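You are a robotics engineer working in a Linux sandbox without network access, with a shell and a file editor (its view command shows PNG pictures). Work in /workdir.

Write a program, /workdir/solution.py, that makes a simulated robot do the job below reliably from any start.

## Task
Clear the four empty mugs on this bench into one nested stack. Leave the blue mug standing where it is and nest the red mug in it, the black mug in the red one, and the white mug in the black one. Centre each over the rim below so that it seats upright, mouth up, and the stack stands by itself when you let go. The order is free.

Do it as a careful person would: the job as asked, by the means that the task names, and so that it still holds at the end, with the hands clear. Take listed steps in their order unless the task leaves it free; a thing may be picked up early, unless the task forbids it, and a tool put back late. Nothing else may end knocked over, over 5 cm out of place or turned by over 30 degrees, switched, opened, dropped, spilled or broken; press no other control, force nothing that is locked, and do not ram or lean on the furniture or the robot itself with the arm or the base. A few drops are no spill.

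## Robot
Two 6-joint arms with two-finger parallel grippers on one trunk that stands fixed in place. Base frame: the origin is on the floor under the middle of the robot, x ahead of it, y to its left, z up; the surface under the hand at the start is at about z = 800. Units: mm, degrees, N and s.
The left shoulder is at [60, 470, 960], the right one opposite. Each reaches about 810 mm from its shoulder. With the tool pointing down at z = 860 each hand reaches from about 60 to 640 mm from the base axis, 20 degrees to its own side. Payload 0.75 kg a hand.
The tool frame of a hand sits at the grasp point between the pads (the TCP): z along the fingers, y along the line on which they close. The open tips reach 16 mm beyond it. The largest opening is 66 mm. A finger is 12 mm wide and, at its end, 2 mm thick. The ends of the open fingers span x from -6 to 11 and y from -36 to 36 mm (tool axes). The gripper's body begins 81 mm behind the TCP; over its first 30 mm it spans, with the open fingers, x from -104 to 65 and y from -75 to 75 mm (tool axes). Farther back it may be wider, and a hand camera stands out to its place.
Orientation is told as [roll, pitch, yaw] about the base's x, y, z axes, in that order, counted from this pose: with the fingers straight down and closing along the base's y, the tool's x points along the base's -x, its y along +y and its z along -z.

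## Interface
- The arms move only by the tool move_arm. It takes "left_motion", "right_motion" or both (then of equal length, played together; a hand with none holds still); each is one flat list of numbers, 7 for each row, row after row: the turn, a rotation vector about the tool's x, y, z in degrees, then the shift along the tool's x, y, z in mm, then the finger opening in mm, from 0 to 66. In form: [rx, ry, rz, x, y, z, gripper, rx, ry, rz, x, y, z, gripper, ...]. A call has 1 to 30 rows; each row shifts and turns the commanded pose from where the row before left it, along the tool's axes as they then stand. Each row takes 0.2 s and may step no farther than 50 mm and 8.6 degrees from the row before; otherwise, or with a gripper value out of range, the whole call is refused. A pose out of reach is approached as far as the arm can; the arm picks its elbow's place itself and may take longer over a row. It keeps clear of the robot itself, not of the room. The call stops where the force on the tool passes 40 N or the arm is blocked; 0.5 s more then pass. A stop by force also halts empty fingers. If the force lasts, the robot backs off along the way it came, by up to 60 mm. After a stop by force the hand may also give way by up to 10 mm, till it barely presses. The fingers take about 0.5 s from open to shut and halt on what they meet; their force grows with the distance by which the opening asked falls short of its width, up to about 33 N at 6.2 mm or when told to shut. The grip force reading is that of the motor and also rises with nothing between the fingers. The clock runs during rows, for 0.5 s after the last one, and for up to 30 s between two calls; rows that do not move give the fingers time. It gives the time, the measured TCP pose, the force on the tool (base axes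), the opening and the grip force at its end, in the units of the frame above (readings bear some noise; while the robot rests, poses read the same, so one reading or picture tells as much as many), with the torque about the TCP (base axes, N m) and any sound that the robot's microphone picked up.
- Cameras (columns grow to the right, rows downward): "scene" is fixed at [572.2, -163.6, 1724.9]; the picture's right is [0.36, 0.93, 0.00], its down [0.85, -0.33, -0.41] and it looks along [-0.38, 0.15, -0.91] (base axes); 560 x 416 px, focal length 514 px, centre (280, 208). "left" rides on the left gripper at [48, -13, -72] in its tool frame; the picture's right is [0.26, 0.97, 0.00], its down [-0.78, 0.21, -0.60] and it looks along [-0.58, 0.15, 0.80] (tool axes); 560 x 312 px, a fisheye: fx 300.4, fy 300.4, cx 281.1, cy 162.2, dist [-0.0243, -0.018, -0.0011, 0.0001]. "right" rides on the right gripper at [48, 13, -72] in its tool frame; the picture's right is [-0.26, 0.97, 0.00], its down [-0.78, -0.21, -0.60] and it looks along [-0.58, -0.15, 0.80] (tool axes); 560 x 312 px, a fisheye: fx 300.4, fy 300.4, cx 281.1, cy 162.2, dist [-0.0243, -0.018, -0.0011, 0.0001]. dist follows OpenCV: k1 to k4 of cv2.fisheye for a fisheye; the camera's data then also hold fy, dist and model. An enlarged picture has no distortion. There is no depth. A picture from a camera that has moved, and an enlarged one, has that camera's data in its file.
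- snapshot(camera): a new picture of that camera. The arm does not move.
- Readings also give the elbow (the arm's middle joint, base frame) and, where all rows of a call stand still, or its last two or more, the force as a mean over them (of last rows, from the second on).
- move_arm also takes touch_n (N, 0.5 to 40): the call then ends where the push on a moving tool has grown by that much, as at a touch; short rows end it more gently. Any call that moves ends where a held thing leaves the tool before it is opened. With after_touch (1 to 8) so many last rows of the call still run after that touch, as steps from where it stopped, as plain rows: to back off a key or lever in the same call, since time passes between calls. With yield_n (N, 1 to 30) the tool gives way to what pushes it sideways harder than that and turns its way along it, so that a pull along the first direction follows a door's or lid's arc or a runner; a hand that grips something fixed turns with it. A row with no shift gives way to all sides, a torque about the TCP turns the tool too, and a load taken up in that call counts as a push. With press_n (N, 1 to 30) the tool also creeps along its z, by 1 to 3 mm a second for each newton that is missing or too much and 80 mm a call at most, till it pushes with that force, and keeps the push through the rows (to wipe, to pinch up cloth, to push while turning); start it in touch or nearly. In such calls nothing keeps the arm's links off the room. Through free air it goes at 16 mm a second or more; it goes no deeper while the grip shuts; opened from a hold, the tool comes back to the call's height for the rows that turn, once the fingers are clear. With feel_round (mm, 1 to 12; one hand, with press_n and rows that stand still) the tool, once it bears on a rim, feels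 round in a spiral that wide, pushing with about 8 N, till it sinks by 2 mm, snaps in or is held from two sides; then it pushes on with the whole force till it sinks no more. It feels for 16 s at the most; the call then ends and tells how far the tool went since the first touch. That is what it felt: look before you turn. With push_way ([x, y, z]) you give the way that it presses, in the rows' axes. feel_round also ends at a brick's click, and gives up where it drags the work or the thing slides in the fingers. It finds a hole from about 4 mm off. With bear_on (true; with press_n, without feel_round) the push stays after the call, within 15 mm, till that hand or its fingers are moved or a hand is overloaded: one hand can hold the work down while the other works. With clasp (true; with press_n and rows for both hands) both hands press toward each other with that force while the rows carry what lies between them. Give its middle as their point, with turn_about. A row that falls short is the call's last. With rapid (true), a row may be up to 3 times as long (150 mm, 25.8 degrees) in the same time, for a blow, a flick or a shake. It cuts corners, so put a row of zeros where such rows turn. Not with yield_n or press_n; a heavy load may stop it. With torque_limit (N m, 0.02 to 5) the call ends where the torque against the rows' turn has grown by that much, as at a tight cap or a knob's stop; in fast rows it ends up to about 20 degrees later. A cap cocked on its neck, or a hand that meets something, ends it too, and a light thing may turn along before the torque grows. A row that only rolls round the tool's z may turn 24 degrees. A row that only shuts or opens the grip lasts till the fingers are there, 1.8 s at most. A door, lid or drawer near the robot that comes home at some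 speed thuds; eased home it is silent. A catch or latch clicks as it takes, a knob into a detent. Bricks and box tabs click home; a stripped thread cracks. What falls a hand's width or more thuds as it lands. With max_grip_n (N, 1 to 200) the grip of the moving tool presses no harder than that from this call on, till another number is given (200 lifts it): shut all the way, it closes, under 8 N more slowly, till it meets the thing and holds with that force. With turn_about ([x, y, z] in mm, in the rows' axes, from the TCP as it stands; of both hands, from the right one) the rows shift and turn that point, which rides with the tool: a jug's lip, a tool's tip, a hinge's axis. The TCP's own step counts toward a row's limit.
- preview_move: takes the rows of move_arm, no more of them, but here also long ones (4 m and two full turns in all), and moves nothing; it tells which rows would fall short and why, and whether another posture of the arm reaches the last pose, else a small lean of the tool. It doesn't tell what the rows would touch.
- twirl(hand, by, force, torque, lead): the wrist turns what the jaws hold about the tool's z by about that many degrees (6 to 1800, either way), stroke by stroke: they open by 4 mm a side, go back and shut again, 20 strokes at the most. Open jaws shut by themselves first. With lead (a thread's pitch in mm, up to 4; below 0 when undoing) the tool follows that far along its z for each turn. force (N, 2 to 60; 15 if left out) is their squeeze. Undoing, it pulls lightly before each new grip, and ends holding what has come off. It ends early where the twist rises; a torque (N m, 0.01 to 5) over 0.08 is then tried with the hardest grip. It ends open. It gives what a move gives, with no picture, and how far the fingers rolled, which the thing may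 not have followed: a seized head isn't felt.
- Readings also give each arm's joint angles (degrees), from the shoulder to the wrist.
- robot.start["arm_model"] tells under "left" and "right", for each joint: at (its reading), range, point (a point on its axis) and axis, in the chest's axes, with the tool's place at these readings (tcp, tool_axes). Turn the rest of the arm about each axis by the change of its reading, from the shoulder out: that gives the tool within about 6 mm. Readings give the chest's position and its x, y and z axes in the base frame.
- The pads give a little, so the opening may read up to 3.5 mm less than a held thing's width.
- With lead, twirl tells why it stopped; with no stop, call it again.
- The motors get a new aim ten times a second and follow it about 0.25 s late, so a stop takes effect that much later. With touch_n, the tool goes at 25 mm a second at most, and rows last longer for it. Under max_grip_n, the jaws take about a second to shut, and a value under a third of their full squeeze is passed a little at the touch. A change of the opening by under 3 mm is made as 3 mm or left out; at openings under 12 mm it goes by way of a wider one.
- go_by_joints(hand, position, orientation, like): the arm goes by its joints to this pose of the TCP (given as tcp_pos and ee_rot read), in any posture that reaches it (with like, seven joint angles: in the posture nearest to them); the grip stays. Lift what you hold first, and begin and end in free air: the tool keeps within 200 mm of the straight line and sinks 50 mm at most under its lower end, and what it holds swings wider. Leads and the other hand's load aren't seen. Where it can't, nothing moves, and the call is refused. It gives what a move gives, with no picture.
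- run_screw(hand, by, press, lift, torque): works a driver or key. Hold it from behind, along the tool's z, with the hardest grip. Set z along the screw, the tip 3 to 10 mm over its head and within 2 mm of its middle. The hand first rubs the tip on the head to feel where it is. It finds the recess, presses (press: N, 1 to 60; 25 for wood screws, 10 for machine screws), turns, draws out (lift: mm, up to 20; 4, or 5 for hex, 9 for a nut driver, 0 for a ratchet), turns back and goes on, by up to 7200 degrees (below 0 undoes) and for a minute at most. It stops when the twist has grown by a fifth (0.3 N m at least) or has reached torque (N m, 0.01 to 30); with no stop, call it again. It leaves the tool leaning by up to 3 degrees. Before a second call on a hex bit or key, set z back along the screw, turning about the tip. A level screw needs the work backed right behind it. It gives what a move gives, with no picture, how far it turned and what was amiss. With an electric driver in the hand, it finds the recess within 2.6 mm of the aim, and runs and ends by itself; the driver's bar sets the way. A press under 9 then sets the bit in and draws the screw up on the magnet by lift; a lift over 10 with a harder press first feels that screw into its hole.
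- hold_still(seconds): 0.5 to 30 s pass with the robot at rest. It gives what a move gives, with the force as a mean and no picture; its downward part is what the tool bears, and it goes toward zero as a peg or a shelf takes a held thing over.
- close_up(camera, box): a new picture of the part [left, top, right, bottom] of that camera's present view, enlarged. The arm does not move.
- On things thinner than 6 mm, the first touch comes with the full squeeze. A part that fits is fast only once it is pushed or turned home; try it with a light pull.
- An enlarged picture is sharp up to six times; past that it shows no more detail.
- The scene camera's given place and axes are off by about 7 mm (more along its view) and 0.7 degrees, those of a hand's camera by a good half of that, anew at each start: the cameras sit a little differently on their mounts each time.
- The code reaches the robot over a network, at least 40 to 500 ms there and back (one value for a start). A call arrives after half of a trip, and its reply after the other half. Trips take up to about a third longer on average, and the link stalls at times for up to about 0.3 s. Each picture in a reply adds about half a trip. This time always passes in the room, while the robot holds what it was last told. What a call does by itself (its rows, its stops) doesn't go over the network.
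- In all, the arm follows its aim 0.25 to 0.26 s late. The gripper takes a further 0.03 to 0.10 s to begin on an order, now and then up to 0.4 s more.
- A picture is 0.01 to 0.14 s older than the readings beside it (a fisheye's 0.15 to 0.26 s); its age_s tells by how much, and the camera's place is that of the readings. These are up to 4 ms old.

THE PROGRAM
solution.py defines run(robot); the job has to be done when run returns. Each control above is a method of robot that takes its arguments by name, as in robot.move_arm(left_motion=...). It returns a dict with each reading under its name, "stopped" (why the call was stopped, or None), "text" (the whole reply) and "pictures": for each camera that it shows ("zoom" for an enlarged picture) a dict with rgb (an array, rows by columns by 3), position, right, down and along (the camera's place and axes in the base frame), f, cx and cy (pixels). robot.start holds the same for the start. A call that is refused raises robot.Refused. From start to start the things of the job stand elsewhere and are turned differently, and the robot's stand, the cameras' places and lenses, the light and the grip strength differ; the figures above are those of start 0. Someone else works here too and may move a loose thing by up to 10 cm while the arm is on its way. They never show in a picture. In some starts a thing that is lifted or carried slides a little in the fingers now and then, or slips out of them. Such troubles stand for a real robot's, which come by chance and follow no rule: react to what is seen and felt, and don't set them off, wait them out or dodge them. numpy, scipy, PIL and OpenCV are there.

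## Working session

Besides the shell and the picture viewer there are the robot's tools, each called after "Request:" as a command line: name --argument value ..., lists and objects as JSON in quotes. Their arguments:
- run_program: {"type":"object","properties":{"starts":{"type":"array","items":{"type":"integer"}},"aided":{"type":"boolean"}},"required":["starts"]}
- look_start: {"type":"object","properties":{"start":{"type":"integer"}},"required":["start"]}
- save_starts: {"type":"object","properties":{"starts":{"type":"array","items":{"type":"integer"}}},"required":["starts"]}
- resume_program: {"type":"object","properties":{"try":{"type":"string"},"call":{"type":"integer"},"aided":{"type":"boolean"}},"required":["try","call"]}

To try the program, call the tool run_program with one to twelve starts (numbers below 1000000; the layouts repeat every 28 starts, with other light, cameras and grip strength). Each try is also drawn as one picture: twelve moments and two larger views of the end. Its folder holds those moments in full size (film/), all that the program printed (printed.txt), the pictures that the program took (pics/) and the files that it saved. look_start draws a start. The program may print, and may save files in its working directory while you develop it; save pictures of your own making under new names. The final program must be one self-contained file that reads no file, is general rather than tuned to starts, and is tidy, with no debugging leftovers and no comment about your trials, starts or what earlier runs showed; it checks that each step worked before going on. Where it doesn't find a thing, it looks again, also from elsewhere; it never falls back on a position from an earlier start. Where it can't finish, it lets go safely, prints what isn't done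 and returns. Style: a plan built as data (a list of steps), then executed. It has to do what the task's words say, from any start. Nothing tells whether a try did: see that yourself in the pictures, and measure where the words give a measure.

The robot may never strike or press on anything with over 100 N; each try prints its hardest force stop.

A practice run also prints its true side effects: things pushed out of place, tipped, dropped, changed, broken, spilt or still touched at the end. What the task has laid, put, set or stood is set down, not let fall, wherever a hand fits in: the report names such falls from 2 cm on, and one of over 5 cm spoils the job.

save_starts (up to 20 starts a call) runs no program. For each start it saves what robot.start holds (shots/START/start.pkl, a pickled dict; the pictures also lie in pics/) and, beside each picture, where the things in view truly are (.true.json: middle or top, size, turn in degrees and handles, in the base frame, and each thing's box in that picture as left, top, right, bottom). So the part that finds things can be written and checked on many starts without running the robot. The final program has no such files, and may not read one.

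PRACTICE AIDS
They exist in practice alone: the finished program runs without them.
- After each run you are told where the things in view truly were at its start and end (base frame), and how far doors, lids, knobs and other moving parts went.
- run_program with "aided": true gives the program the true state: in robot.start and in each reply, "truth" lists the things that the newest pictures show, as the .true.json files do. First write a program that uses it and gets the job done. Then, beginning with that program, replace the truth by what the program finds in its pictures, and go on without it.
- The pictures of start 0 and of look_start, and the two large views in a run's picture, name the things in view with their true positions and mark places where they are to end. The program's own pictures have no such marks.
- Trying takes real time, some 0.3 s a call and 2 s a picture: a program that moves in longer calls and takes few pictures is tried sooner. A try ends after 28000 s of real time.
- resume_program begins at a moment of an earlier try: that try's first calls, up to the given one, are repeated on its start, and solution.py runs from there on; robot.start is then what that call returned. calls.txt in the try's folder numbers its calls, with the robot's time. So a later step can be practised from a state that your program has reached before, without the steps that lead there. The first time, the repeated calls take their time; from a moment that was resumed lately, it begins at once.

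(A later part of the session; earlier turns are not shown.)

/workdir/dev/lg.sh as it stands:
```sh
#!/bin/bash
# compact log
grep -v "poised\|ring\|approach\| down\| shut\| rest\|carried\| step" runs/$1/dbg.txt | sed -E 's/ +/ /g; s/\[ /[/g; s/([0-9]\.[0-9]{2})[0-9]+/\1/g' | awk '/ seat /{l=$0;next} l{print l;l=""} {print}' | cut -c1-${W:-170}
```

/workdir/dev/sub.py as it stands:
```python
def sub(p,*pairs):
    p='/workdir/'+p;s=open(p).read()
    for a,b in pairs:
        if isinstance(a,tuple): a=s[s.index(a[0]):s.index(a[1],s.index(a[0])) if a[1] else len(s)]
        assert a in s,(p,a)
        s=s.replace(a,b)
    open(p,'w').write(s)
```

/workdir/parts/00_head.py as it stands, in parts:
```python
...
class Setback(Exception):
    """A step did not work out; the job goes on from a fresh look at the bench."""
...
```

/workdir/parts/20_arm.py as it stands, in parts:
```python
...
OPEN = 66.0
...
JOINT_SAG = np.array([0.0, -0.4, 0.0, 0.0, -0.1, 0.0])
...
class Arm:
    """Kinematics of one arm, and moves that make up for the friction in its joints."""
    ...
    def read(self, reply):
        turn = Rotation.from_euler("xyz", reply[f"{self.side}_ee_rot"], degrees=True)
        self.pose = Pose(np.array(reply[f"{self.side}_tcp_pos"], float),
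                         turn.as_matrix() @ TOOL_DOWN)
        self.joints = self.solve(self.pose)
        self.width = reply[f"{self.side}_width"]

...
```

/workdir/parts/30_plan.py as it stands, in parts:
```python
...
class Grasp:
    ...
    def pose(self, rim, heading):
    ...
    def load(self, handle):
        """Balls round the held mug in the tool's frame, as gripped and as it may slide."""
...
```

```bash
cd /workdir && cat parts/20_arm.py parts/35_bench.py
```

```text
# ---------------------------------------------------------------- arms

OPEN = 66.0
TOOL_DOWN = np.diag([-1.0, 1.0, -1.0])
# Waist, shoulder, elbow, forearm roll, wrist pitch, wrist roll.  Plans keep within these limits,
# which leave room for corrections before an end stop, the stretched elbow or the straight wrist.
JOINT_LOW = np.array([-120.0, -75.0, 40.0, -120.0, 16.0, -160.0])
JOINT_HIGH = np.array([120.0, 60.0, 155.0, 120.0, 114.0, 160.0])
STRETCHED = 60.0                                # below this elbow angle, friction may read as 40 N
LEAST_FOLD = 47.0                               # below this one, it often does
# A moving joint trails its command by its sag plus, against the motion, its friction.
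JOINT_SAG = np.array([0.0, -0.4, 0.0, 0.0, -0.1, 0.0])
JOINT_FRICTION = np.array([0.17, 0.95, 0.5, 0.3, 0.35, 0.3])
JOINT_NEAR = np.array([0.03, 0.04, 0.05, 0.15, 0.12, 0.2])
# The gripper as balls in the tool's frame; a finger's y counts from the face of its pad.
FINGER_BALLS = [(1, 2, 9, 7), (2, 6, -12, 11), (3, 14, -38, 18), (0, 22, -66, 24)]
HAND_BALLS = [(0, -50, -105, 30), (0, 0, -105, 30), (0, 50, -105, 30), (-75, 0, -102, 34),
              (0, 0, -145, 38), (0, 0, -195, 40)]
# The corners of a finger's outline, as the hand's own camera sees it.
FINGER_OUTLINE = np.array([[14.5, 15.9, -18], [7.8, 0.5, 16], [-1.8, 0.1, 16], [-18.4, 4.1, -35]])


@dataclass
class Pose:
    """Place and axes of a tool; both may hold a whole batch."""
    place: np.ndarray
    axes: np.ndarray

    def shifted(self, by):
        return Pose(self.place + by, self.axes)

    def turned(self, turn, pivot):
        return Pose(pivot + turn @ (self.place - pivot), turn @ self.axes)

    def carry(self, points):
        """Points given in the tool's frame, in the base frame."""
        return self.place[..., None, :] + points @ np.swapaxes(self.axes, -1, -2)


def between(a, b, step, turn):
    """Even steps from pose a up to pose b, none longer than `step` or `turn`."""
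    swing = Rotation.from_matrix(a.axes.T @ b.axes).as_rotvec()
    count = math.ceil(max(np.linalg.norm(b.place - a.place) / step,
                          np.degrees(np.linalg.norm(swing)) / turn, 1.0))
    return [Pose(a.place + share * (b.place - a.place),
                 a.axes @ Rotation.from_rotvec(share * swing).as_matrix())
            for share in np.linspace(0, 1, count + 1)[1:]]


def mount_error(view, tool, opening):
    """How far a hand's camera lies off its given place in the tool's frame, by its fingers."""
    shade = cv2.GaussianBlur(np.sqrt(view.rgb.max(axis=2)), (0, 0), 1.6)
    slope = np.stack(np.gradient(shade)[::-1], axis=-1)
    slope /= np.linalg.norm(slope, axis=-1, keepdims=True) + 0.25
    edges = [np.linspace(a, b, count) + [0, opening / 2, 0]
             for (a, b), count in zip(itertools.pairwise(FINGER_OUTLINE), (14, 7, 16))]
    points, normals = [], []
    for edge, sign in itertools.product(edges, (1, -1)):
        along = np.gradient(view.project(tool.carry(edge * [1, sign, 1])), axis=0)
        points += list(edge[1:-1] * [1, sign, 1])
        normals += list(sign * unit(along)[1:-1, ::-1] * [-1, 1])
    best = np.zeros(3)
    for steps in (np.arange(-14.0, 15.0), np.arange(-0.9, 1.0, 0.3)):
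        errors = best + np.array(list(itertools.product(steps, repeat=3)))
        pixels = view.project(tool.carry(np.array(points) - errors[:, None]))
        fit = np.sum(view.sample(slope, pixels) * normals, axis=-1).mean(axis=1)
        best = errors[np.argmax(fit)]
    return best if fit.max() > 0.55 else None


class Arm:
    """Kinematics of one arm, and moves that make up for the friction in its joints."""

    def __init__(self, robot, side):
        self.robot, self.side = robot, side
        start = robot.start
        model = start["arm_model"][side]
        shoulder, elbow, wrist = (np.array(model["point"][i]) for i in (1, 3, 5))
        self.shoulder = shoulder + start["chest position"]
        self.upper, self.fore, self.hand = (
            np.linalg.norm(b - a) for a, b in itertools.pairwise(
                (shoulder, elbow, wrist, np.array(model["tcp"]))))
        self.bend = angle_between(UP, elbow - shoulder) * np.sign(
            np.cross(UP, elbow - shoulder) @ model["axis"][1]) - model["at"][1]
        self.range = np.delete(model["range"], 2, axis=0).T + [[1.0], [-1.0]]
        self.read(start)
        self.command = self.pose
        self.opening = OPEN
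        self.routes = 0                         # planned so far: each search takes a new seed
        self.load = ()                          # balls round what it holds, in the tool's frame
        self.sag, self.friction, self.way = JOINT_SAG, JOINT_FRICTION, np.zeros(6)
        camera = View(start["pictures"][side])
        self.camera = Pose(self.pose.axes.T @ (camera.eye - self.pose.place),
                           self.pose.axes.T @ camera.axes.T)
        self.mount = mount_error(camera, self.pose, self.width)

    @property
    def load_axis(self):
        return unit(self.load[0, :3] - self.load[1, :3])

    def read(self, reply):
        turn = Rotation.from_euler("xyz", reply[f"{self.side}_ee_rot"], degrees=True)
        self.pose = Pose(np.array(reply[f"{self.side}_tcp_pos"], float),
                         turn.as_matrix() @ TOOL_DOWN)
        self.joints = self.solve(self.pose)
        self.width = reply[f"{self.side}_width"]

    def links(self, joints):
        """Elbow, wrist and tool pose for joint angles."""
        waist, lift, fold, roll, pitch, twist = np.moveaxis(joints, -1, 0)
        base = spin(2, waist)
        fore = base @ spin(1, lift + fold)
        axes = fore @ spin(2, roll) @ spin(1, pitch) @ spin(2, twist)
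        elbow = self.shoulder + self.upper * (base @ spin(1, lift + self.bend))[..., 2]
        wrist = elbow + self.fore * fore[..., 2]
        return elbow, wrist, Pose(wrist + self.hand * axes[..., 2], axes)

    def tool(self, joints):
        return self.links(joints)[2]

    def balls(self, joints, opening, load=()):
        """Balls (x, y, z, radius) that cover the fingers, the hand, a load and the forearm."""
        elbow, wrist, tool = self.links(joints)
        fingers = [(x, sign * (opening / 2 + y), z, r)
                   for x, y, z, r in FINGER_BALLS for sign in (1, -1)]
        hand = np.array([*fingers, *HAND_BALLS, (*self.camera.place, 20.0), *load])
        forearm = np.stack([wrist + t * (elbow - wrist) for t in (0.2, 0.45, 0.7, 1.0)], axis=-2)
        centres = np.concatenate([tool.carry(hand[:, :3]), forearm], axis=-2)
        radii = np.concatenate([hand[:, 3], [38.0, 38.0, 38.0, 50.0]])
        return np.concatenate([centres, np.broadcast_to(radii[:, None], centres[..., :1].shape)],
                              axis=-1)

    def solve(self, pose):
        """Joint angles for a tool pose; out of reach, those of the arm nearly stretched."""
        x, y, z = np.moveaxis(pose.place - self.hand * pose.axes[..., 2] - self.shoulder, -1, 0)
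        cosine = (x * x + y * y + z * z - self.upper ** 2 - self.fore ** 2) / (
            2 * self.upper * self.fore)
        knee = np.arccos(np.clip(cosine, -1, 0.975))
        waist = np.degrees(np.arctan2(y, x))
        lift = np.degrees(np.arctan2(np.hypot(x, y), z) - np.arctan2(
            self.fore * np.sin(knee), self.upper + self.fore * np.cos(knee))) - self.bend
        fold = np.degrees(knee) + self.bend
        m = np.swapaxes(spin(2, waist) @ spin(1, lift + fold), -1, -2) @ pose.axes
        wrist = np.degrees([np.arctan2(m[..., 1, 2], m[..., 0, 2]),
                            np.arccos(np.clip(m[..., 2, 2], -1, 1)),
                            np.arctan2(m[..., 2, 1], -m[..., 2, 0])])
        return np.stack([waist, lift, fold, *wrist], axis=-1)

    def follow(self, poses):
        """Send the command through the poses, one row each unless a step is too long for that.

        Returns False if a stretched arm was stopped by what may be its own friction.
        """
        stops = [self.command]
        for pose in poses:
            stops += between(stops[-1], pose, 45.0, 8.0)
        rows = [[*Rotation.from_matrix(a.axes.T @ b.axes).as_rotvec(degrees=True),
                 *(a.axes.T @ (b.place - a.place)), self.opening]
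                for a, b in itertools.pairwise(stops)]
        for first in range(0, len(rows), 30):
            motion = [float(v) for row in rows[first:first + 30] for v in row]
            reply = self.robot.move_arm(**{f"{self.side}_motion": motion})
            self.read(reply)
            if reply["stopped"]:
                self.command = self.pose
                if "force" in reply["stopped"] and self.joints[2] < STRETCHED:
                    return False
                raise Setback(f"the {self.side} arm was stopped ({reply['stopped']})")
            if "out of reach" in reply["text"]:
                self.command = self.pose
                self.robot.go_by_joints(hand=self.side, position=reply[f"{self.side}_tcp_pos"],
                                        orientation=reply[f"{self.side}_ee_rot"],
                                        like=reply[f"{self.side}_joint angles"])
                raise Setback(f"the {self.side} arm fell short")
            self.command = stops[min(first + 30, len(rows))]
        return True

    def trace(self, path):
        """Take the joints along a path, leading each by its sag and friction, and learn those."""
        before = anchor = self.joints
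        lead = self.solve(self.command) - before
        way, commands = np.zeros(6), []
        for joints in path:
            due = np.abs(joints - anchor) > JOINT_NEAR
            way = np.where(due, np.sign(joints - anchor), way)
            anchor = np.where(due, joints, anchor)
            lead = np.where(way != 0, self.sag + way * self.friction, lead)
            commands.append(np.clip(np.where(way != 0, joints, anchor) + lead, *self.range))
        if not self.follow([self.tool(q) for q in commands + commands[-1:]]):
            return
        stuck = (np.abs(self.joints - before) < JOINT_NEAR / 2) & (
            way * (path[-1] - self.joints) > JOINT_NEAR)
        trail = commands[-1] - self.joints + 0.1 * way * stuck
        if np.abs(self.joints - before).max() < 20:
            turned = way * self.way < 0
            self.friction = np.clip(self.friction + turned * way * (trail - lead) / 2,
                                    0.4 * JOINT_FRICTION, 1.8 * JOINT_FRICTION)
        self.sag = np.where(way != 0, np.clip(trail - way * self.friction, -2.0, 2.0), self.sag)
        self.way = np.where(way != 0, way, self.way)

    def travel(self, waypoints, pace=30.0):
        """Move smoothly through joint waypoints, at most `pace` mm a row."""
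        if not len(self.load):
            self.sag = JOINT_SAG
        corners = np.array([self.joints, *waypoints])
        path = np.concatenate([corners[:1]] + [np.linspace(a, b, 41)[1:]
                                               for a, b in itertools.pairwise(corners)])
        tools = self.tool(path)
        turns = Rotation.from_matrix(tools.axes)
        effort = np.max([np.linalg.norm(np.diff(tools.place, axis=0), axis=1) / pace,
                         np.degrees((turns[:-1].inv() * turns[1:]).magnitude()) / (0.2 * pace),
                         np.abs(np.diff(path, axis=0)).max(axis=1) / (0.3 * pace)], axis=0)
        done = np.concatenate([[0.0], np.cumsum(effort + 1e-9)])
        count = math.ceil(done[-1]) + 3
        speed = np.minimum(np.minimum(np.arange(1, count + 1), np.arange(count, 0, -1)), 4)
        marks = np.cumsum(speed) / speed.sum() * done[-1]
        self.trace(np.stack([np.interp(marks, done, column) for column in path.T], axis=1))

    def glide(self, target, pace=8.0):
        """Move the tool along a straight line."""
        self.trace([self.solve(pose) for pose in between(self.pose, target, pace, 2.0)])

    def settle(self, target, near, blocked=np.inf):
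        """Glide to a pose until the readings agree with it; returns the distance left.

        If a glide ends farther off than `blocked`, the hand does not push on.
        """
        for _ in range(4):
            self.glide(target)
            turn = Rotation.from_matrix(self.pose.axes.T @ target.axes).magnitude()
            left = np.linalg.norm(target.place - self.pose.place)
            if left > blocked or (left < near and math.degrees(turn) < 0.7 * near):
                break
        return left

    def grip(self, opening):
        self.opening = opening
        still = [0.0] * 6 + [opening]
        reply = self.robot.move_arm(**{f"{self.side}_motion": still * 4})
        self.read(reply)
        if reply["stopped"]:
            self.command = self.pose
            raise Setback(f"the {self.side} hand was stopped ({reply['stopped']})")

    def lean_into_reach(self, pose, pivot):
        """Lean a pose back about a point as far as the arm needs; also returns that angle."""
        for angle in range(30):
            leaned = pose.turned(pose.axes @ spin(1, -angle) @ pose.axes.T, pivot)
            if self.solve(leaned)[2] > LEAST_FOLD:
                break
        return leaned, angle

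    def look(self):
        picture = self.robot.snapshot(camera=self.side)["pictures"][self.side]
        if self.mount is None:
            self.mount = mount_error(View(picture), self.pose, self.width)
        return View(picture, 0.0 if self.mount is None else self.pose.axes @ self.mount)

    def aimed(self, target, azimuth, dip, distance, roll):
        """Tool pose that puts the target in the middle of this hand's picture."""
        camera = spin(2, azimuth) @ spin(1, 90.0 + dip) @ spin(2, 90.0 + roll)
        axes = camera @ self.camera.axes.T
        place = target - np.asarray(distance)[..., None] * camera[..., 2] - axes @ self.camera.place
        return Pose(place, axes)


def close_up(robot, camera, view, points, margin):
    """An enlarged picture of the points, with a margin in mm round them; None if out of view."""
    points = np.atleast_2d(points)
    pixels, border = view.project(points), margin * view.scale(points.mean(axis=0))
    if not view.shows(pixels).all():
        return None
    low = np.maximum(pixels.min(axis=0) - border, 0)
    high = np.minimum(pixels.max(axis=0) + border, view.pale.shape[::-1])
    reply = robot.close_up(camera=camera, box=[float(v) for v in (*low, *high)])
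    return View(reply["pictures"]["zoom"], view.off)


# ---------------------------------------------------------------- the bench

LOOKOUTS = ((330.0, 0.0), (470.0, 0.0), (450.0, 250.0), (300.0, 330.0))     # x, y to the arm's side
MOST_SLANT = 8.0                                # between a hand's true and its read orientation
MOST_SCENE_ERROR = 40.0                         # a mug that stands farther off has been moved
MOST_TILT = 6.0                                 # of a mug that counts as seated upright


def listed(colours):
    return ", ".join(f"the {colour} mug" for colour in colours)


def in_order(mugs):
    """How many mugs, from the blue one up, stand upright at their places in the stack."""
    for storey, colour in enumerate(ORDER):
        mug = mugs.get(colour)
        if mug is None or mug.storey != storey or mug.tilt > MOST_TILT:
            return storey
    return len(ORDER)


class Bench:
    """What is known of the mugs, and the ways to look for them and to move among them."""

    def __init__(self, robot):
        self.robot = robot
        self.arms = [Arm(robot, side) for side in ("left", "right")]
        self.mugs = {}                          # by colour, without the one that is held
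        self.glimpsed = []                      # mugs seen in a survey that is not yet complete
        self.nested = 0                         # so many, from the bench up, are known to sit well
        self.lacking = ORDER                    # the others, as of the last survey
        self.vain_searches = 0                  # surveys in a row that have missed a mug
        self.spots = []                         # places on the bench where a mug has stood
        self.errors = [np.zeros(3)]             # of the scene camera, as the hands have found them
        self.all_standing = None                # the last scene picture in which none had fallen

    def other(self, arm):
        return self.arms[arm is self.arms[0]]

    def obstacles(self):
        return [*self.mugs.values(), *self.glimpsed]

    def go(self, arm, joints, pace=45.0):
        """Take an arm to a posture along a clear route."""
        for _ in range(3):
            arm.travel(plan_route(arm, joints, self.obstacles(), self.other(arm)), pace)
            if np.linalg.norm(arm.tool(joints).place - arm.pose.place) < 30:
                return
        raise Setback(f"the {arm.side} arm does not get to its place")

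    def park(self, *arms):
        for arm in arms:
            place = np.array([250.0, 1.1 * arm.shoulder[1], 1120.0])
            if np.linalg.norm(arm.pose.place - place) > 40:
                arm.opening = OPEN
                self.go(arm, arm.solve(Pose(place, spin(1, -20.0) @ TOOL_DOWN)))

    @property
    def scene_error(self):
        return np.median(self.errors, axis=0)

    def align(self, miss, goal):
        """Learn from how far a mug stood off its known place, and correct all known places."""
        before = self.scene_error
        if np.linalg.norm(before + miss) < MOST_SCENE_ERROR:
            self.errors.append(before + miss)
        for rim in (goal, *(mug.rim for mug in self.mugs.values())):
            rim.centre = rim.centre + self.scene_error - before

    def standing_in(self, camera, view):
        """The standing mugs whose rims a picture shows, by colour."""
        sighted = []
        for rim in level_rims(view, (LEVELS[:, None] + [-20, 5, 30]).ravel()):
            zoom = close_up(self.robot, camera, view, rim.centre - 20 * UP, 95.0)
            if zoom is None:
                continue
            colour = colour_of(zoom, rim)
            rim = fit_rim(zoom, rim, colour == "white")
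            DBG("ring", self, camera, colour, rim)
            slant = np.eye(3) if camera == "scene" else turn_onto(rim.axis, UP)
            ray = slant @ (rim.centre - zoom.eye)
            height = LEVELS[np.argmin(np.abs(LEVELS - zoom.eye[2] - ray[2]))]
            if (rim.seen > 0.7 and angle_between(rim.axis, UP) < FALLEN
                    and abs(zoom.eye[2] + ray[2] - height) < 42):
                centre = zoom.eye + ray * (height - zoom.eye[2]) / ray[2]
                handle = handle_azimuth(zoom, rim, colour)
                sighted.append((colour, Mug(Rim(centre, UP, rim.seen), handle)))
        # Of two rings on one line of sight, the poorer is a mug's floor or a covered rim.
        sighted = spaced(sorted(sighted, key=lambda pair: -pair[1].rim.seen), 0.05,
                         key=lambda pair: unit(pair[1].rim.centre - view.eye))
        return dict(reversed(sighted))

    def fallen_in(self, view, standing, least):
        """The fallen mugs in a scene picture, by colour; one may have been taken for standing."""
        matches = []
        for place in changed_places(view, self.all_standing or view):
            zoom = close_up(self.robot, "scene", view, place, 140.0)
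            mug = match_rest(zoom, place, 60.0, np.arange(0.0, 360.0, 6.0))
            mug = match_rest(zoom, mug.middle, 10.0, azimuth_of(mug.rim.axis) + np.arange(-5, 6))
            DBG("rest", self, mug.middle, mug.tilt, azimuth_of(mug.rim.axis), mug.rim.seen)
            matches.append((mug, zoom))
        found = {}
        for mug, zoom in matches:
            if mug.rim.seen < least or mug.tilt < FALLEN or any(
                    other.rim.seen > mug.rim.seen and np.linalg.norm(other.middle - mug.middle) < 60
                    for other, _ in matches):
                continue
            pixel, near = view.project(mug.middle), 50 * view.scale(mug.middle)
            same = [colour for colour, other in standing.items()
                    if np.linalg.norm(view.project(other.middle) - pixel) < near]
            if any(standing[colour].storey or colour == ORDER[0] or mug.rim.seen < 0.66
                   for colour in same):
                continue
            colours = same or [colour for colour in ORDER if colour not in standing]
            if len(colours) > 1:
                colours = [colour for colour in colours if colour == body_colour(zoom, mug)]
            for colour in colours:
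                if colour not in found or mug.rim.seen > found[colour].rim.seen:
                    found[colour] = mug
        return found

    def with_stack(self, found):
        """The mugs found on the bench, and the stack if its top is where the known one allows."""
        mugs = {colour: mug for colour, mug in found.items() if not mug.storey}
        for colour, top in found.items():
            under = ORDER[:top.storey]
            known = [self.mugs.get(name) for name in under]
            if not under or any(name in found and found[name].tilt < FALLEN for name in under) or [
                    mug and mug.storey for mug in known] != list(range(top.storey)):
                continue
            shift = (top.rim.centre - known[-1].rim.centre) * [1, 1, 0]
            if np.linalg.norm(shift) > 130:
                continue
            shift *= np.linalg.norm(shift) > MUG_RADIUS     # the whole stack has been moved
            for name, mug in zip(under, known):
                mugs[name] = Mug(Rim(mug.rim.centre + shift, mug.rim.axis), mug.handle)
            if colour in self.mugs and self.mugs[colour].storey == top.storey:
                top.rim.axis, top.handle = self.mugs[colour].rim.axis, self.mugs[colour].handle
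            mugs[colour] = top
        return mugs

    def hand_views(self):
        """Pictures from the hands' cameras: of the highest rim known, then of all the bench."""
        top = sorted((mug.rim.centre for mug in self.mugs.values()), key=lambda rim: rim[2])[-1:]
        for arm in self.arms:
            side = math.copysign(1.0, arm.shoulder[1])
            for target in top + [np.array([x, side * y, LEVELS[0]]) for x, y in LOOKOUTS]:
                posture = plan_lookout(arm, target, self.obstacles())
                if posture is not None:
                    self.go(arm, posture)
                    yield arm.side, arm.look()
            self.park(arm)

    def survey(self):
        """Find all mugs with the scene camera, else with the hands' cameras as well."""
        self.park(*self.arms)
        scene = View(self.robot.snapshot(camera="scene")["pictures"]["scene"], self.scene_error)
        found = self.standing_in("scene", scene)
        found |= self.fallen_in(scene, self.with_stack(found), 0.55)
        views = self.hand_views()
        while len(mugs := self.with_stack(found)) < len(ORDER):
            self.glimpsed += found.values()
            if (view := next(views, None)) is None:
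                mugs = self.fallen_in(scene, mugs, 0.35) | mugs     # it may show only in part
                break
            found = {colour: mug for colour, mug in found.items() if colour in mugs}
            for colour, mug in self.standing_in(*view).items():
                known = found.setdefault(colour, mug)
                if known.distance(mug) > 120 and known.rim.seen < mug.rim.seen:
                    found[colour] = mug
        nested = min(in_order(mugs), max(self.nested, 1))
        self.lacking = ORDER[nested:]
        if len(mugs) < len(ORDER):
            self.vain_searches += 1
            raise Setback(f"not found: {listed(c for c in ORDER if c not in mugs)}")
        DBG("survey", self, mugs)
        self.mugs, self.glimpsed, self.vain_searches = mugs, [], 0
        # To lift a mug off may tip those under it, so a faulty stack comes down altogether.
        faulty = any(mugs[colour].storey for colour in self.lacking)
        self.nested = min(nested, 1) if faulty else nested
        self.park(*self.arms)
        self.spots += [mug.rim.centre for mug in mugs.values() if mug.tilt < FALLEN]
        if all(mug.tilt < FALLEN for mug in mugs.values()):
            self.all_standing = scene
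```

```bash
cd /workdir && ls runs/043_start114 | head; sed -n '250,268p;312,336p' runs/043_start114/calls.txt | cut -c1-260; cat runs/043_start114/printed.txt | tail
```

```text
calls.txt
dbg.txt
film
film.png
log.pkl
pics
printed.txt
solution.py
250 461.7 s move_arm
251 462.9 s move_arm
252 464.1 s move_arm
253 465.3 s move_arm
254 466.5 s move_arm
255 468.1 s move_arm
256 470.7 s move_arm
257 475.6 s move_arm
258 477.7 s move_arm
259 479.8 s move_arm
260 480.0 s snapshot
261 482.4 s close_up
262 482.9 s close_up
263 483.5 s close_up
264 485.0 s close_up
265 486.6 s close_up
266 488.1 s close_up
267 489.6 s close_up
268 499.1 s move_arm
312 573.3 s close_up
313 576.6 s move_arm
314 576.9 s close_up
315 582.1 s move_arm
316 589.5 s move_arm
317 591.7 s move_arm
318 593.8 s move_arm
319 595.9 s move_arm
320 596.2 s snapshot
321 598.6 s close_up
322 599.2 s close_up
323 599.6 s close_up
324 600.2 s close_up
325 601.8 s close_up
326 603.4 s close_up
327 604.9 s close_up
328 606.4 s close_up
329 607.9 s close_up
330 609.4 s close_up
331 610.7 s close_up
332 612.2 s close_up
333 613.8 s close_up
334 615.2 s close_up
335 616.5 s close_up
Setback: the left arm was stopped (stopped in row 11 (left hand): the held thing left the tool; the commanded pose is now the measured one).
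Setback: the white mug has to stand elsewhere first.
Setback: the right arm does not get to its place.
Setback: the right arm does not get to its place.
The four mugs stand in one stack.
```

```bash
cd /workdir && python3 - <<'E'
import pickle
L=pickle.load(open('runs/043_start114/log.pkl','rb'))
print(type(L),len(L))
print(L[0].keys() if isinstance(L[0],dict) else [type(x) for x in L[0]])
E
cat dev/build.sh; ls dev
```

```text
<class 'list'> 546
[<class 'str'>, <class 'dict'>, <class 'dict'>]
#!/bin/bash
cd /workdir; cat parts/*.py dev/hook.py $@ > solution.py; python3 -m py_compile solution.py
axes.py
bench.py
bench2.py
build.sh
creep.py
ctx.sh
dd.sh
drop.py
drophook.py
exp1.py
exp2.py
fails.py
final.sh
final_v1.py
final_v2.py
final_v3.py
fingers.py
fingers2.py
foldtest.py
giveuphook.py
handledata.py
handletest.py
hook.py
inhand.py
kin_test.py
leanhook.py
lg.sh
lowertilt.py
lyingdata.py
lyingtest.py
lyingtest2.py
mkbench.py
mkbench2.py
mont.py
oval.py
pics.py
pinchdata.py
plantest.py
probe_base.py
pushdiag.py
pushdiag2.py
pushtest.py
replay.py
scenetest.py
seatdata.py
seatdata2.py
seatres.py
seatres2.py
shape.py
slides.py
sub.py
t8.py
tilts.py
vt.py
waitdata.py
waittest.py
```

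```bash
cd /workdir && python3 - <<'E'
import pickle, numpy as np
L=pickle.load(open('runs/043_start114/log.pkl','rb'))
for name,args,rep in L:
    if name=='move_arm':
        t=rep.get('time_s')
        if t and (465<t<500 or 576<t<600 or 343<t<350):
            k=[k for k in args if 'motion' in k][0]
            side=k.split('_')[0]
            print(t,side,len(args[k])//7,np.round(rep[side+'_tcp_pos']),np.round(rep[side+'_ee_rot']),rep[side+'_joint angles'],rep['stopped'])
            if 475<t<480: print(rep['text'][:600])
E
```

```text
343.5 right 18 [ 248. -515. 1119.] [  0. -21.   0.] [-21.9, -43.2, 0.0, 116.6, 8.2, 87.1, -21.3] None
465.3 right 2 [516. -41. 890.] [  0. -36.  50.] [41.8, 37.7, 0.0, 73.7, 8.3, 33.3, -13.3] None
466.5 right 2 [516. -42. 889.] [  0. -36.  50.] [41.7, 37.7, 0.0, 73.8, 8.6, 33.2, -13.7] None
468.1 right 4 [516. -42. 889.] [  0. -36.  50.] [41.7, 37.7, 0.0, 73.8, 8.5, 33.4, -13.6] None
470.7 right 9 [508. -46. 941.] [ -0. -37.  49.] [42.2, 31.8, 0.0, 74.4, 6.5, 37.1, -11.0] None
475.6 right 19 [ 232. -520. 1086.] [  4. -22.  -2.] [-31.8, -46.6, 0.0, 124.6, 14.0, 85.2, -29.7] None
time_s: 475.6
left_tcp_pos: [239.5, 516.5, 1123.0]
left_ee_rot: [-0.2, -21.8, 0.5]
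left_ft_force: [1.1, 0.5, 0.3]
left_moment: [0.0, -0.02, -0.04]
left_width: 65.5
left_gripper_force: 0.0
left_joint angles: [-23.8, -44.9, 0.0, 116.6, 8.6, 88.3, -22.2]
left_elbow: [-95.0, 402.1, 1215.0]
right_tcp_pos: [232.4, -520.3, 1086.5]
right_ee_rot: [4.0, -21.5, -2.1]
right_ft_force: [5.2, -5.8, 3.7]
right_moment: [-0.1, -0.38, -0.06]
right_width: 66.0
right_gripper_force: 0.0
right_joint angles: [-31.8, -46.6, 0.0, 124.6, 14.0, 85.2, -29.7]
right_elbow: [-89.9, -377.0, 1209.1]
right joints allow a turn a
477.7 right 5 [ 233. -520. 1093.] [  3. -22.  -2.] [-30.9, -47.1, 0.0, 123.7, 13.3, 85.1, -28.4] None
time_s: 477.7
left_tcp_pos: [239.5, 516.5, 1123.0]
left_ee_rot: [-0.2, -21.8, 0.5]
left_ft_force: [0.7, 0.7, -0.6]
left_moment: [0.02, -0.02, 0.0]
left_width: 65.5
left_gripper_force: 0.0
left_joint angles: [-23.8, -44.9, 0.0, 116.6, 8.6, 88.3, -22.2]
left_elbow: [-95.0, 402.1, 1215.0]
right_tcp_pos: [233.2, -520.2, 1093.0]
right_ee_rot: [3.1, -22.4, -2.1]
right_ft_force: [-5.7, -0.2, -5.7]
right_moment: [0.12, 0.12, 0.09]
right_width: 66.0
right_gripper_force: 0.1
right_joint angles: [-30.9, -47.1, 0.0, 123.7, 13.3, 85.1, -28.4]
right_elbow: [-94.1, -377.8, 1208.0]
right joints allow a turn a
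479.8 right 5 [ 237. -522. 1090.] [  3. -21.  -2.] [-30.2, -45.7, 0.0, 123.5, 12.9, 84.7, -27.7] None
time_s: 479.8
left_tcp_pos: [239.5, 516.5, 1123.0]
left_ee_rot: [-0.2, -21.8, 0.5]
left_ft_force: [-0.3, -0.2, 0.2]
left_moment: [0.01, -0.01, -0.01]
left_width: 65.5
left_gripper_force: 0.1
left_joint angles: [-23.8, -44.9, 0.0, 116.6, 8.6, 88.3, -22.2]
left_elbow: [-95.0, 402.1, 1215.0]
right_tcp_pos: [237.1, -521.8, 1089.8]
right_ee_rot: [3.4, -21.4, -2.3]
right_ft_force: [-7.6, 3.1, -10.9]
right_moment: [-0.15, -0.36, 0.0]
right_width: 66.0
right_gripper_force: 0.0
right_joint angles: [-30.2, -45.7, 0.0, 123.5, 12.9, 84.7, -27.7]
right_elbow: [-89.9, -383.1, 1211.9]
right joints allow a tu
499.1 left 30 [513.  27. 939.] [  0. -44. -80.] [35.5, 39.1, 0.0, 65.0, 40.3, 48.8, -64.3] None
576.6 left 9 [ 387.   57. 1220.] [ -5. -41. -37.] [54.0, 12.9, 0.0, 51.4, -6.6, 74.6, 14.8] None
582.1 left 17 [ 248.  518. 1120.] [ -0. -22.  -0.] [-23.5, -43.4, 0.0, 116.6, 8.9, 86.8, -22.8] None
589.5 right 30 [ 224. -439. 1118.] [ 28. -20. -20.] [-26.1, -52.7, 0.0, 124.5, 30.1, 91.0, -6.3] None
591.7 right 7 [ 236. -522. 1084.] [  3. -21.  -2.] [-30.0, -45.7, 0.0, 124.6, 12.5, 84.4, -28.3] None
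593.8 right 5 [ 236. -523. 1088.] [  3. -21.  -2.] [-30.6, -45.8, 0.0, 123.9, 12.8, 84.6, -28.4] None
595.9 right 5 [ 235. -522. 1089.] [  4. -21.  -2.] [-30.4, -45.7, 0.0, 123.6, 12.8, 85.1, -27.9] None
```

```bash
cd /workdir && python3 - <<'E'
import pickle, numpy as np, re
L=pickle.load(open('runs/043_start114/log.pkl','rb'))
from scipy.spatial.transform import Rotation as R
TD=np.diag([-1.,1,-1])
cmd={}
import pickle
for name,args,rep in L:
    if name=='move_arm':
        t=rep.get('time_s')
        k=[k for k in args if 'motion' in k][0]
        side=k.split('_')[0]
        P=np.array(rep[side+'_tcp_pos']);A=R.from_euler('xyz',rep[side+'_ee_rot'],degrees=True).as_matrix()@TD
        if side not in cmd: 
            cmd[side]=None
        if side=='right' and 340<t<480:
            extra=[l for l in rep['text'].split('\n') if not re.match(r'(left_|right_|time_s|chest|left joints|right joints)',l)]
            print(t,len(args[k])//7,np.round(P),np.round(rep[side+'_ft_force']),rep[side+'_joint angles'],rep['stopped'],extra)
E
```

```text
343.5 18 [ 248. -515. 1119.] [10.  0.  8.] [-21.9, -43.2, 0.0, 116.6, 8.2, 87.1, -21.3] None []
374.4 15 [ 390. -218.  937.] [-10. -12.  -1.] [48.9, 14.2, 0.0, 98.9, -26.4, 69.2, 98.8] None []
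377.6 2 [ 384. -218.  947.] [11. 14. -0.] [48.8, 11.4, 0.0, 100.4, -24.9, 68.2, 98.1] None []
381.5 7 [ 413. -242.  922.] [-4. -2.  4.] [43.5, 14.6, 0.0, 101.0, -25.5, 64.0, 94.5] None []
382.7 2 [ 412. -238.  921.] [4. 2. 6.] [43.9, 14.7, 0.0, 101.0, -25.6, 63.4, 96.0] None []
384.7 6 [ 413. -239.  884.] [-1.  0.  4.] [43.8, 17.9, 0.0, 104.0, -27.3, 57.8, 98.7] None []
386.5 4 [ 412. -240.  883.] [-5. -3.  4.] [43.8, 18.0, 0.0, 104.0, -27.1, 57.9, 98.4] None []
388.3 5 [ 409. -241.  910.] [ -0.   0. -10.] [43.7, 15.4, 0.0, 102.0, -25.0, 62.8, 95.1] None []
393.1 15 [508. -76. 909.] [-18. -20.  -4.] [46.2, 39.7, 0.0, 62.2, -16.9, 59.9, 42.4] None []
396.1 2 [511. -71. 902.] [4. 3. 4.] [46.3, 40.2, 0.0, 62.9, -17.3, 57.4, 42.7] None []
397.3 2 [511. -73. 896.] [8. 9. 8.] [46.1, 40.2, 0.0, 64.2, -17.5, 55.8, 43.3] None []
398.5 2 [511. -73. 896.] [ 7.  8. 11.] [46.2, 40.1, 0.0, 64.4, -17.7, 55.5, 43.5] None []
400.3 4 [509. -73. 892.] [4. 4. 6.] [46.2, 40.1, 0.0, 65.0, -17.6, 55.4, 44.2] None []
402.9 9 [508. -75. 949.] [ -0.  -1. -10.] [46.2, 37.5, 0.0, 58.3, -16.1, 64.7, 41.4] None []
407.6 18 [ 250. -517. 1116.] [11. -1.  8.] [-22.5, -42.1, 0.0, 116.3, 8.4, 87.6, -21.5] None []
436.7 18 [506. -80. 942.] [-13. -13.   0.] [41.3, 27.7, 0.0, 80.4, -1.0, 36.9, 2.2] None []
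440.1 3 [501. -91. 941.] [17. 16. -1.] [40.1, 25.6, 0.0, 84.1, 3.2, 34.8, -1.9] None []
443.1 3 [504. -91. 948.] [-1. -1. -9.] [39.9, 25.5, 0.0, 83.1, 3.0, 35.8, -1.7] None []
447.1 8 [537. -62. 928.] [-17. -16.  -3.] [40.2, 35.2, 0.0, 70.7, 1.7, 37.9, -0.4] None []
449.1 6 [536. -60. 892.] [4. 5. 7.] [40.3, 37.3, 0.0, 74.3, 2.9, 31.7, -1.1] None []
450.5 2 [538. -63. 888.] [3. 4. 6.] [39.9, 37.6, 0.0, 74.4, 3.2, 31.4, -2.5] None []
452.3 4 [537. -62. 888.] [-0.  2.  5.] [39.9, 37.7, 0.0, 74.5, 3.2, 31.3, -2.4] None []
454.0 5 [536. -65. 904.] [ -1.   1. -14.] [39.9, 36.6, 0.0, 72.6, 2.7, 35.7, -2.0] None []
455.7 4 [536. -62. 919.] [ -0.  -0. -14.] [40.2, 35.4, 0.0, 72.1, 1.9, 36.1, -1.5] None []
458.7 7 [513. -40. 914.] [-19. -17.  -3.] [42.0, 36.1, 0.0, 71.2, 7.4, 38.4, -12.7] None []
461.7 2 [511. -41. 904.] [4. 3. 5.] [42.1, 36.4, 0.0, 72.7, 7.9, 36.8, -13.2] None []
462.9 2 [514. -42. 895.] [-2. -1.  3.] [41.8, 37.2, 0.0, 73.0, 8.0, 35.7, -13.2] None []
464.1 2 [514. -39. 892.] [8. 2. 7.] [42.1, 37.7, 0.0, 73.1, 7.7, 34.3, -12.6] None []
465.3 2 [516. -41. 890.] [8. 5. 9.] [41.8, 37.7, 0.0, 73.7, 8.3, 33.3, -13.3] None []
466.5 2 [516. -42. 889.] [ 7.  2. 10.] [41.7, 37.7, 0.0, 73.8, 8.6, 33.2, -13.7] None []
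468.1 4 [516. -42. 889.] [-8. -6. -2.] [41.7, 37.7, 0.0, 73.8, 8.5, 33.4, -13.6] None ["right hand out of reach, approached as far as the arm can: row 1 (row 1: the arm can't take that pose from this posture; short by 0.0 mm and 3.0 degrees)"]
470.7 9 [508. -46. 941.] [ -0.  -0. -10.] [42.2, 31.8, 0.0, 74.4, 6.5, 37.1, -11.0] None []
475.6 19 [ 232. -520. 1086.] [ 5. -6.  4.] [-31.8, -46.6, 0.0, 124.6, 14.0, 85.2, -29.7] None []
477.7 5 [ 233. -520. 1093.] [-6. -0. -6.] [-30.9, -47.1, 0.0, 123.7, 13.3, 85.1, -28.4] None []
479.8 5 [ 237. -522. 1090.] [ -8.   3. -11.] [-30.2, -45.7, 0.0, 123.5, 12.9, 84.7, -27.7] None []
```

```bash
cd /workdir && python3 - <<'E'
import pickle, numpy as np, re, glob
L=pickle.load(open('runs/043_start114/log.pkl','rb'))
for name,args,rep in L:
    if name=='move_arm' and 465<rep['time_s']<471:
        print(np.round(np.array(args['right_motion']).reshape(-1,7),2)); print(rep['text'][rep['text'].find('right_tcp'):]); print()
n=0
for f in sorted(glob.glob('runs/0[234]*/log.pkl')):
    try: L=pickle.load(open(f,'rb'))
    except Exception as e: continue
    n+=1
    for e in L:
        if len(e)!=3: continue
        name,args,rep=e
        if name=='move_arm' and isinstance(rep,dict) and 'out of reach' in rep.get('text',''):
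            k=[k for k in args if 'motion' in k][0]
            rows=np.array(args[k]).reshape(-1,7)
            l=[l for l in rep['text'].split('\n') if 'out of reach' in l][0]
            print(f,rep['time_s'],'STILL' if not rows[:,:6].any() else 'move',rep[k.split('_')[0]+'_joint angles'],l[40:200])
print(n)
E
```

```text
[[-0.02  0.61 -0.54  6.81 -2.42  4.58  0.  ]
 [ 0.    0.   -0.    0.    0.    0.    0.  ]]
right_tcp_pos: [515.9, -41.2, 889.6]
right_ee_rot: [0.0, -35.9, 49.6]
right_ft_force: [7.7, 5.0, 8.8]
right_moment: [-0.21, 0.51, 0.12]
right_width: 6.9
right_gripper_force: 23.9
right_joint angles: [41.8, 37.7, 0.0, 73.7, 8.3, 33.3, -13.3]
right_elbow: [232.1, -315.8, 1161.0]
right joints allow a turn about the tool's z of: [190.0, -160.0]
chest position: [-0.2, 0.1, 960.0]
chest axes: [[1.0, 0.0, 0.0001], [0.0, 1.0, 0.0001], [-0.0001, -0.0001, 1.0]]

[[-0.42  1.21 -0.25  6.17  4.48  4.96  0.  ]
 [-0.    0.    0.    0.    0.    0.    0.  ]]
right_tcp_pos: [516.1, -41.6, 889.2]
right_ee_rot: [0.1, -35.9, 49.6]
right_ft_force: [7.2, 2.1, 10.0]
right_moment: [0.26, -0.05, 0.0]
right_width: 6.9
right_gripper_force: 23.9
right_joint angles: [41.7, 37.7, 0.0, 73.8, 8.6, 33.2, -13.7]
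right_elbow: [232.2, -317.2, 1160.7]
right joints allow a turn about the tool's z of: [190.0, -160.0]
chest position: [-0.1, 0.0, 960.0]
chest axes: [[1.0, 0.0, 0.0001], [0.0, 1.0, 0.0001], [-0.0001, -0.0001, 1.0]]

[[ 0.  0.  0.  0.  0.  0. 30.]
 [ 0.  0.  0.  0.  0.  0. 30.]
 [ 0.  0.  0.  0.  0.  0. 30.]
 [ 0.  0.  0.  0.  0.  0. 30.]]
right_tcp_pos: [516.2, -42.2, 888.9]
right_ee_rot: [0.1, -35.7, 49.5]
right_ft_force: [-8.0, -6.3, -1.8]
right_mean force: [-8.44, -7.58, -1.48]
right_moment: [0.31, -0.25, -0.06]
right_width: 30.1
right_gripper_force: 0.1
right_joint angles: [41.7, 37.7, 0.0, 73.8, 8.5, 33.4, -13.6]
right_elbow: [232.2, -317.2, 1160.7]
right hand out of reach, approached as far as the arm can: row 1 (row 1: the arm can't take that pose from this posture; short by 0.0 mm and 3.0 degrees)
right joints allow a turn about the tool's z of: [190.0, -160.0]
chest position: [-0.1, 0.1, 960.0]
chest axes: [[1.0, 0.0, 0.0], [0.0, 1.0, 0.0], [0.0, 0.0, 1.0]]

[[ 8.800e-01 -3.140e+00 -3.000e-02 -2.819e+01 -2.710e+00 -3.258e+01
   3.000e+01]
 [ 3.000e-02  0.000e+00  2.000e-02 -4.260e+00 -1.900e-01 -6.160e+00
   3.000e+01]
 [ 3.000e-02  0.000e+00  2.000e-02 -4.260e+00 -1.900e-01 -6.160e+00
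   3.000e+01]
 [ 3.000e-02  0.000e+00  2.000e-02 -4.260e+00 -1.900e-01 -6.160e+00
   3.000e+01]
 [ 3.000e-02  0.000e+00  2.000e-02 -4.270e+00 -1.900e-01 -6.160e+00
   3.000e+01]
 [ 3.000e-02  0.000e+00  2.000e-02 -4.270e+00 -1.900e-01 -6.160e+00
   3.000e+01]
 [ 3.000e-02  0.000e+00  2.000e-02 -4.270e+00 -1.900e-01 -6.160e+00
   3.000e+01]
 [ 3.000e-02  0.000e+00  2.000e-02 -4.270e+00 -1.900e-01 -6.160e+00
   3.000e+01]
 [ 0.000e+00  0.000e+00 -0.000e+00  0.000e+00  0.000e+00  0.000e+00
   3.000e+01]]
right_tcp_pos: [507.6, -46.3, 940.7]
right_ee_rot: [-0.4, -37.1, 49.4]
right_ft_force: [-0.1, -0.5, -10.1]
right_moment: [0.31, -0.25, -0.02]
right_width: 30.1
right_gripper_force: 0.1
right_joint angles: [42.2, 31.8, 0.0, 74.4, 6.5, 37.1, -11.0]
right_elbow: [215.1, -330.1, 1184.0]
right joints allow a turn about the tool's z of: [180.0, -160.0]
chest position: [-0.1, 0.1, 960.0]
chest axes: [[1.0, 0.0, 0.0], [0.0, 1.0, 0.0], [0.0, 0.0, 1.0]]

runs/024_start5/log.pkl 199.8 move [73.2, -4.7, 0.0, 150.8, -123.4, 40.5, -174.7] r as the arm can: row 9 (row 9: joint 6 at its end (1 is at the shoulder); short by 4.0 mm and 4.0 degrees)
runs/024_start5/log.pkl 203.5 move [73.9, -6.4, 0.0, 151.3, -121.5, 39.3, -174.9] r as the arm can: row 2 (row 2: joint 6 at its end (1 is at the shoulder); short by 3.0 mm and 2.0 degrees)
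runs/031_start14/log.pkl 175.3 move [91.3, 12.8, 0.0, 146.8, -60.0, 74.8, -88.2] ar as the arm can: row 3 (row 3: the arm would meet the robot's body; short by 5.0 mm and 0.0 degrees)
runs/031_start14/log.pkl 237.0 move [87.1, 13.8, 0.0, 141.8, -52.5, 76.0, -95.7] ar as the arm can: row 5 (row 5: the arm would meet the robot's body; short by 5.0 mm and 0.0 degrees)
runs/031_start14/log.pkl 293.6 move [98.3, 18.0, 0.0, 145.4, -61.5, 84.4, -83.5] ar as the arm can: row 23 (row 23: the arm would meet the robot's body; short by 6.0 mm and 4.0 degrees)
runs/031_start14/log.pkl 341.8 move [98.0, 17.8, 0.0, 146.5, -61.0, 84.6, 92.6] ar as the arm can: row 30 (row 30: the arm would meet the robot's body; short by 8.0 mm and 5.0 degrees)
runs/031_start14/log.pkl 429.9 move [91.8, 4.3, 0.0, 149.7, -53.4, 80.5, -82.0] ar as the arm can: row 20 (row 20: the arm would meet the robot's body; short by 6.0 mm and 4.0 degrees)
runs/031_start14/log.pkl 485.8 move [86.5, 13.7, 0.0, 141.9, -52.7, 75.8, -96.4] ar as the arm can: row 5 (row 5: the arm would meet the robot's body; short by 4.0 mm and 0.0 degrees)
runs/031_start14/log.pkl 534.8 move [100.0, 11.5, 0.0, 146.3, -52.0, 87.3, -78.0] ar as the arm can: row 20 (row 20: the arm would meet the robot's body; short by 4.0 mm and 3.0 degrees)
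runs/031_start14/log.pkl 579.6 move [97.7, 18.2, 0.0, 141.1, -56.4, 84.9, 87.1] ar as the arm can: row 28 (row 28: the arm would meet the robot's body; short by 4.0 mm and 1.0 degrees)
runs/031_start14/log.pkl 631.4 move [86.1, 13.8, 0.0, 142.0, -53.4, 76.0, -96.6] ar as the arm can: row 6 (row 6: the arm would meet the robot's body; short by 7.0 mm and 0.0 degrees)
runs/031_start14/log.pkl 683.0 move [98.8, 18.1, 0.0, 141.2, -54.2, 85.5, -89.6] ar as the arm can: row 23 (row 23: the arm would meet the robot's body; short by 7.0 mm and 2.0 degrees)
runs/031_start14/log.pkl 739.1 move [97.6, 14.1, 0.0, 145.9, -55.9, 85.2, -79.2] ar as the arm can: row 21 (row 21: the arm would meet the robot's body; short by 6.0 mm and 4.0 degrees)
runs/031_start9/log.pkl 110.6 STILL [8.4, 19.7, 0.0, 101.2, 25.5, 69.9, 57.2] ar as the arm can: row 1 (row 1: the arm can't take that pose from this posture; short by 0.0 mm and 3.0 degrees)
runs/043_start114/log.pkl 468.1 STILL [41.7, 37.7, 0.0, 73.8, 8.5, 33.4, -13.6] ar as the arm can: row 1 (row 1: the arm can't take that pose from this posture; short by 0.0 mm and 3.0 degrees)
99
```

```bash
cd /workdir && python3 - <<'E'
import pickle, numpy as np
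from scipy.spatial.transform import Rotation as R
TD=np.diag([-1.,1,-1])
for f,t0 in (('runs/043_start114/log.pkl',468.1),('runs/031_start9/log.pkl',110.6)):
    L=pickle.load(open(f,'rb'))
    cmd=None;n=0
    for name,args,rep in L:
        if name!='move_arm': continue
        k=[k for k in args if 'motion' in k][0]; side=k.split('_')[0]
        P=np.array(rep[side+'_tcp_pos']);A=R.from_euler('xyz',rep[side+'_ee_rot'],degrees=True).as_matrix()@TD
        if abs(rep['time_s']-t0)<0.01: cmd=[P.copy(),A.copy(),side]; continue
        if cmd and side==cmd[2] and n<6:
            for r in np.array(args[k]).reshape(-1,7):
                cmd[0]=cmd[0]+cmd[1]@r[3:6]; cmd[1]=cmd[1]@R.from_rotvec(r[:3],degrees=True).as_matrix()
            n+=1
            print(f,rep['time_s'],np.round(P),np.round(cmd[0]-P,1),np.round(R.from_matrix(cmd[1]@A.T).as_rotvec(degrees=True),1))
E
```

```text
runs/043_start114/log.pkl 470.7 [508. -46. 941.] [11.3  1.9 43.4] [ 1.1 -1.4 -0.3]
runs/043_start114/log.pkl 475.6 [ 232. -520. 1086.] [10.8  3.1 25.1] [-1.7  0.8  0. ]
runs/043_start114/log.pkl 477.7 [ 233. -520. 1093.] [14.4 -0.2 26.6] [-1.6  1.  -0.1]
runs/043_start114/log.pkl 479.8 [ 237. -522. 1090.] [13.9 -0.1 25.3] [-1.5  1.3 -0.1]
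runs/043_start114/log.pkl 540.4 [ 375. -185. 1236.] [16.5  5.7 19.6] [-0.2  0.9  0. ]
runs/043_start114/log.pkl 542.6 [ 381.  -94. 1251.] [15.7  5.  19. ] [-0.2  1.2  0.1]
runs/031_start9/log.pkl 113.0 [ 421. -342.  934.] [10.3  6.4 26.4] [ 0.1 -1.4 -0.4]
runs/031_start9/log.pkl 117.5 [ 234. -523. 1104.] [ 7.3  7.7 15.9] [-0.4  0.7  0.3]
runs/031_start9/log.pkl 157.9 [451. -88. 957.] [10.2  9.3 18.1] [ 0.5 -0.  -0. ]
runs/031_start9/log.pkl 159.8 [446. -94. 945.] [ 9.3  6.7 16.2] [ 0.4  0.7 -0.1]
runs/031_start9/log.pkl 161.9 [472. -92. 924.] [10.5  9.  16.4] [ 0.8  0.3 -0.2]
runs/031_start9/log.pkl 162.8 [474. -90. 924.] [ 7.   9.2 16.6] [ 0.4  0.2 -0.2]
```

```bash
cd /workdir && python3 - <<'E'
exec(open('/workdir/dev/sub.py').read())
sub('parts/20_arm.py',
("""        self.command = self.pose
        self.opening = OPEN
""","""        self.command = self.pose
        self.adrift = False                     # the robot has changed the command by itself
        self.opening = OPEN
"""),
("""        self.width = reply[f"{self.side}_width"]

""","""        self.width = reply[f"{self.side}_width"]
        self.reply = reply

    def reset(self):
        \"\"\"Make the measured pose the commanded one, so that the command is known again.\"\"\"
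        self.command, self.adrift = self.pose, False
        place, turn, joints = (self.reply[f"{self.side}_{name}"]
                               for name in ("tcp_pos", "ee_rot", "joint angles"))
        self.read(self.robot.go_by_joints(hand=self.side, position=place, orientation=turn,
                                          like=joints))

"""),
("""                self.command = self.pose
                self.robot.go_by_joints(hand=self.side, position=reply[f"{self.side}_tcp_pos"],
                                        orientation=reply[f"{self.side}_ee_rot"],
                                        like=reply[f"{self.side}_joint angles"])
""","""                self.reset()
"""),
("""        if not len(self.load):
            self.sag = JOINT_SAG
        corners""","""        if self.adrift:
            self.reset()
        if not len(self.load):
            self.sag = JOINT_SAG
        corners"""),
("""        self.read(reply)
        if reply["stopped"]:
            self.command = self.pose
            raise Setback(f"the {self.side} hand""","""        self.read(reply)
        self.adrift = self.adrift or "out of reach" in reply["text"]
        if reply["stopped"]:
            self.command = self.pose
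            raise Setback(f"the {self.side} hand"""))
E
cat > dev/adrifthook.py <<'E'

_grip = Arm.grip
def _grip2(self, opening):
    _grip(self, opening)
    self.adrift = True
Arm.grip = _grip2
_reset = Arm.reset
def _reset2(self):
    a = self.pose
    _reset(self)
    print("reset", self.side, np.round(a.place), np.round(self.pose.place - a.place, 1), self.width, self.reply["stopped"])
Arm.reset = _reset2
E
sh dev/build.sh dev/adrifthook.py; W=170 sh dev/lg.sh 043_start2 | grep -E "SETBACK|survey|choose"
```

```text
 8 8.0 survey black [519 -14 895] h90 t0 white [430 -228 895] h26 t0 blue [358 6 895] h16 t0 red [343 194 895] h328 t0 T:(342 213 894 t0) (360 24 894 t0) (523 5 894 t0) (
 8 8.0 choose left 15.0 1 30.0 -30.0 goal [358. 6.2 985.5] cost6.2
 61 98.0 survey black [520 -2 895] h90 t0 white [431 -216 895] h26 t0 blue [359 18 895] h16 t0 red [360 18 986] h268 t2 
 61 98.0 choose right 35.0 -1 20.0 40.0 goal [361.5 17. 1076. ] cost9.1
106 182.9 survey white [432 -211 895] h26 t0 blue [360 23 895] h16 t0 red [361 23 986] h268 t2 black [363 24 1076] h110 t0 
106 182.9 SETBACK the white mug has to stand elsewhere first 
111 182.9 survey white [432 -211 895] h26 t0 blue [360 23 895] h16 t0 red [361 23 986] h268 t2 black [363 24 1076] h110 t0 
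111 182.9 choose right 25.0 -1 -40.0 10.0 goal [500. -40. 895.] cost3.5
143 237.4 survey white [502 -35 895] h66 t0 blue [360 24 895] h16 t0 red [362 24 986] h268 t2 black [363 25 1076] h110 t0 T:(504 -33 894 t0)
143 237.4 SETBACK the white mug has to stand elsewhere first 
146 237.4 survey white [502 -35 895] h66 t0 blue [360 24 895] h16 t0 red [362 24 986] h268 t2 black [363 25 1076] h110 t0 
146 237.4 choose right 35.0 -1 40.0 20.0 goal [520. -0. 895.] cost5.9
179 304.3 survey white [524 -4 895] h44 t0 blue [360 23 895] h16 t0 red [362 23 986] h268 t2 black [363 24 1076] h110 t0 T:(525 -1 894 t0)
179 304.3 choose left 45.0 -1 -100.0 -70.0 goal [363.3 24.5 1166.5] cost13.3
234 399.9 survey blue [361 24 895] h16 t0 red [363 24 986] h268 t2 black [364 25 1076] h110 t0 white [364 29 1166] h74 t0 
```

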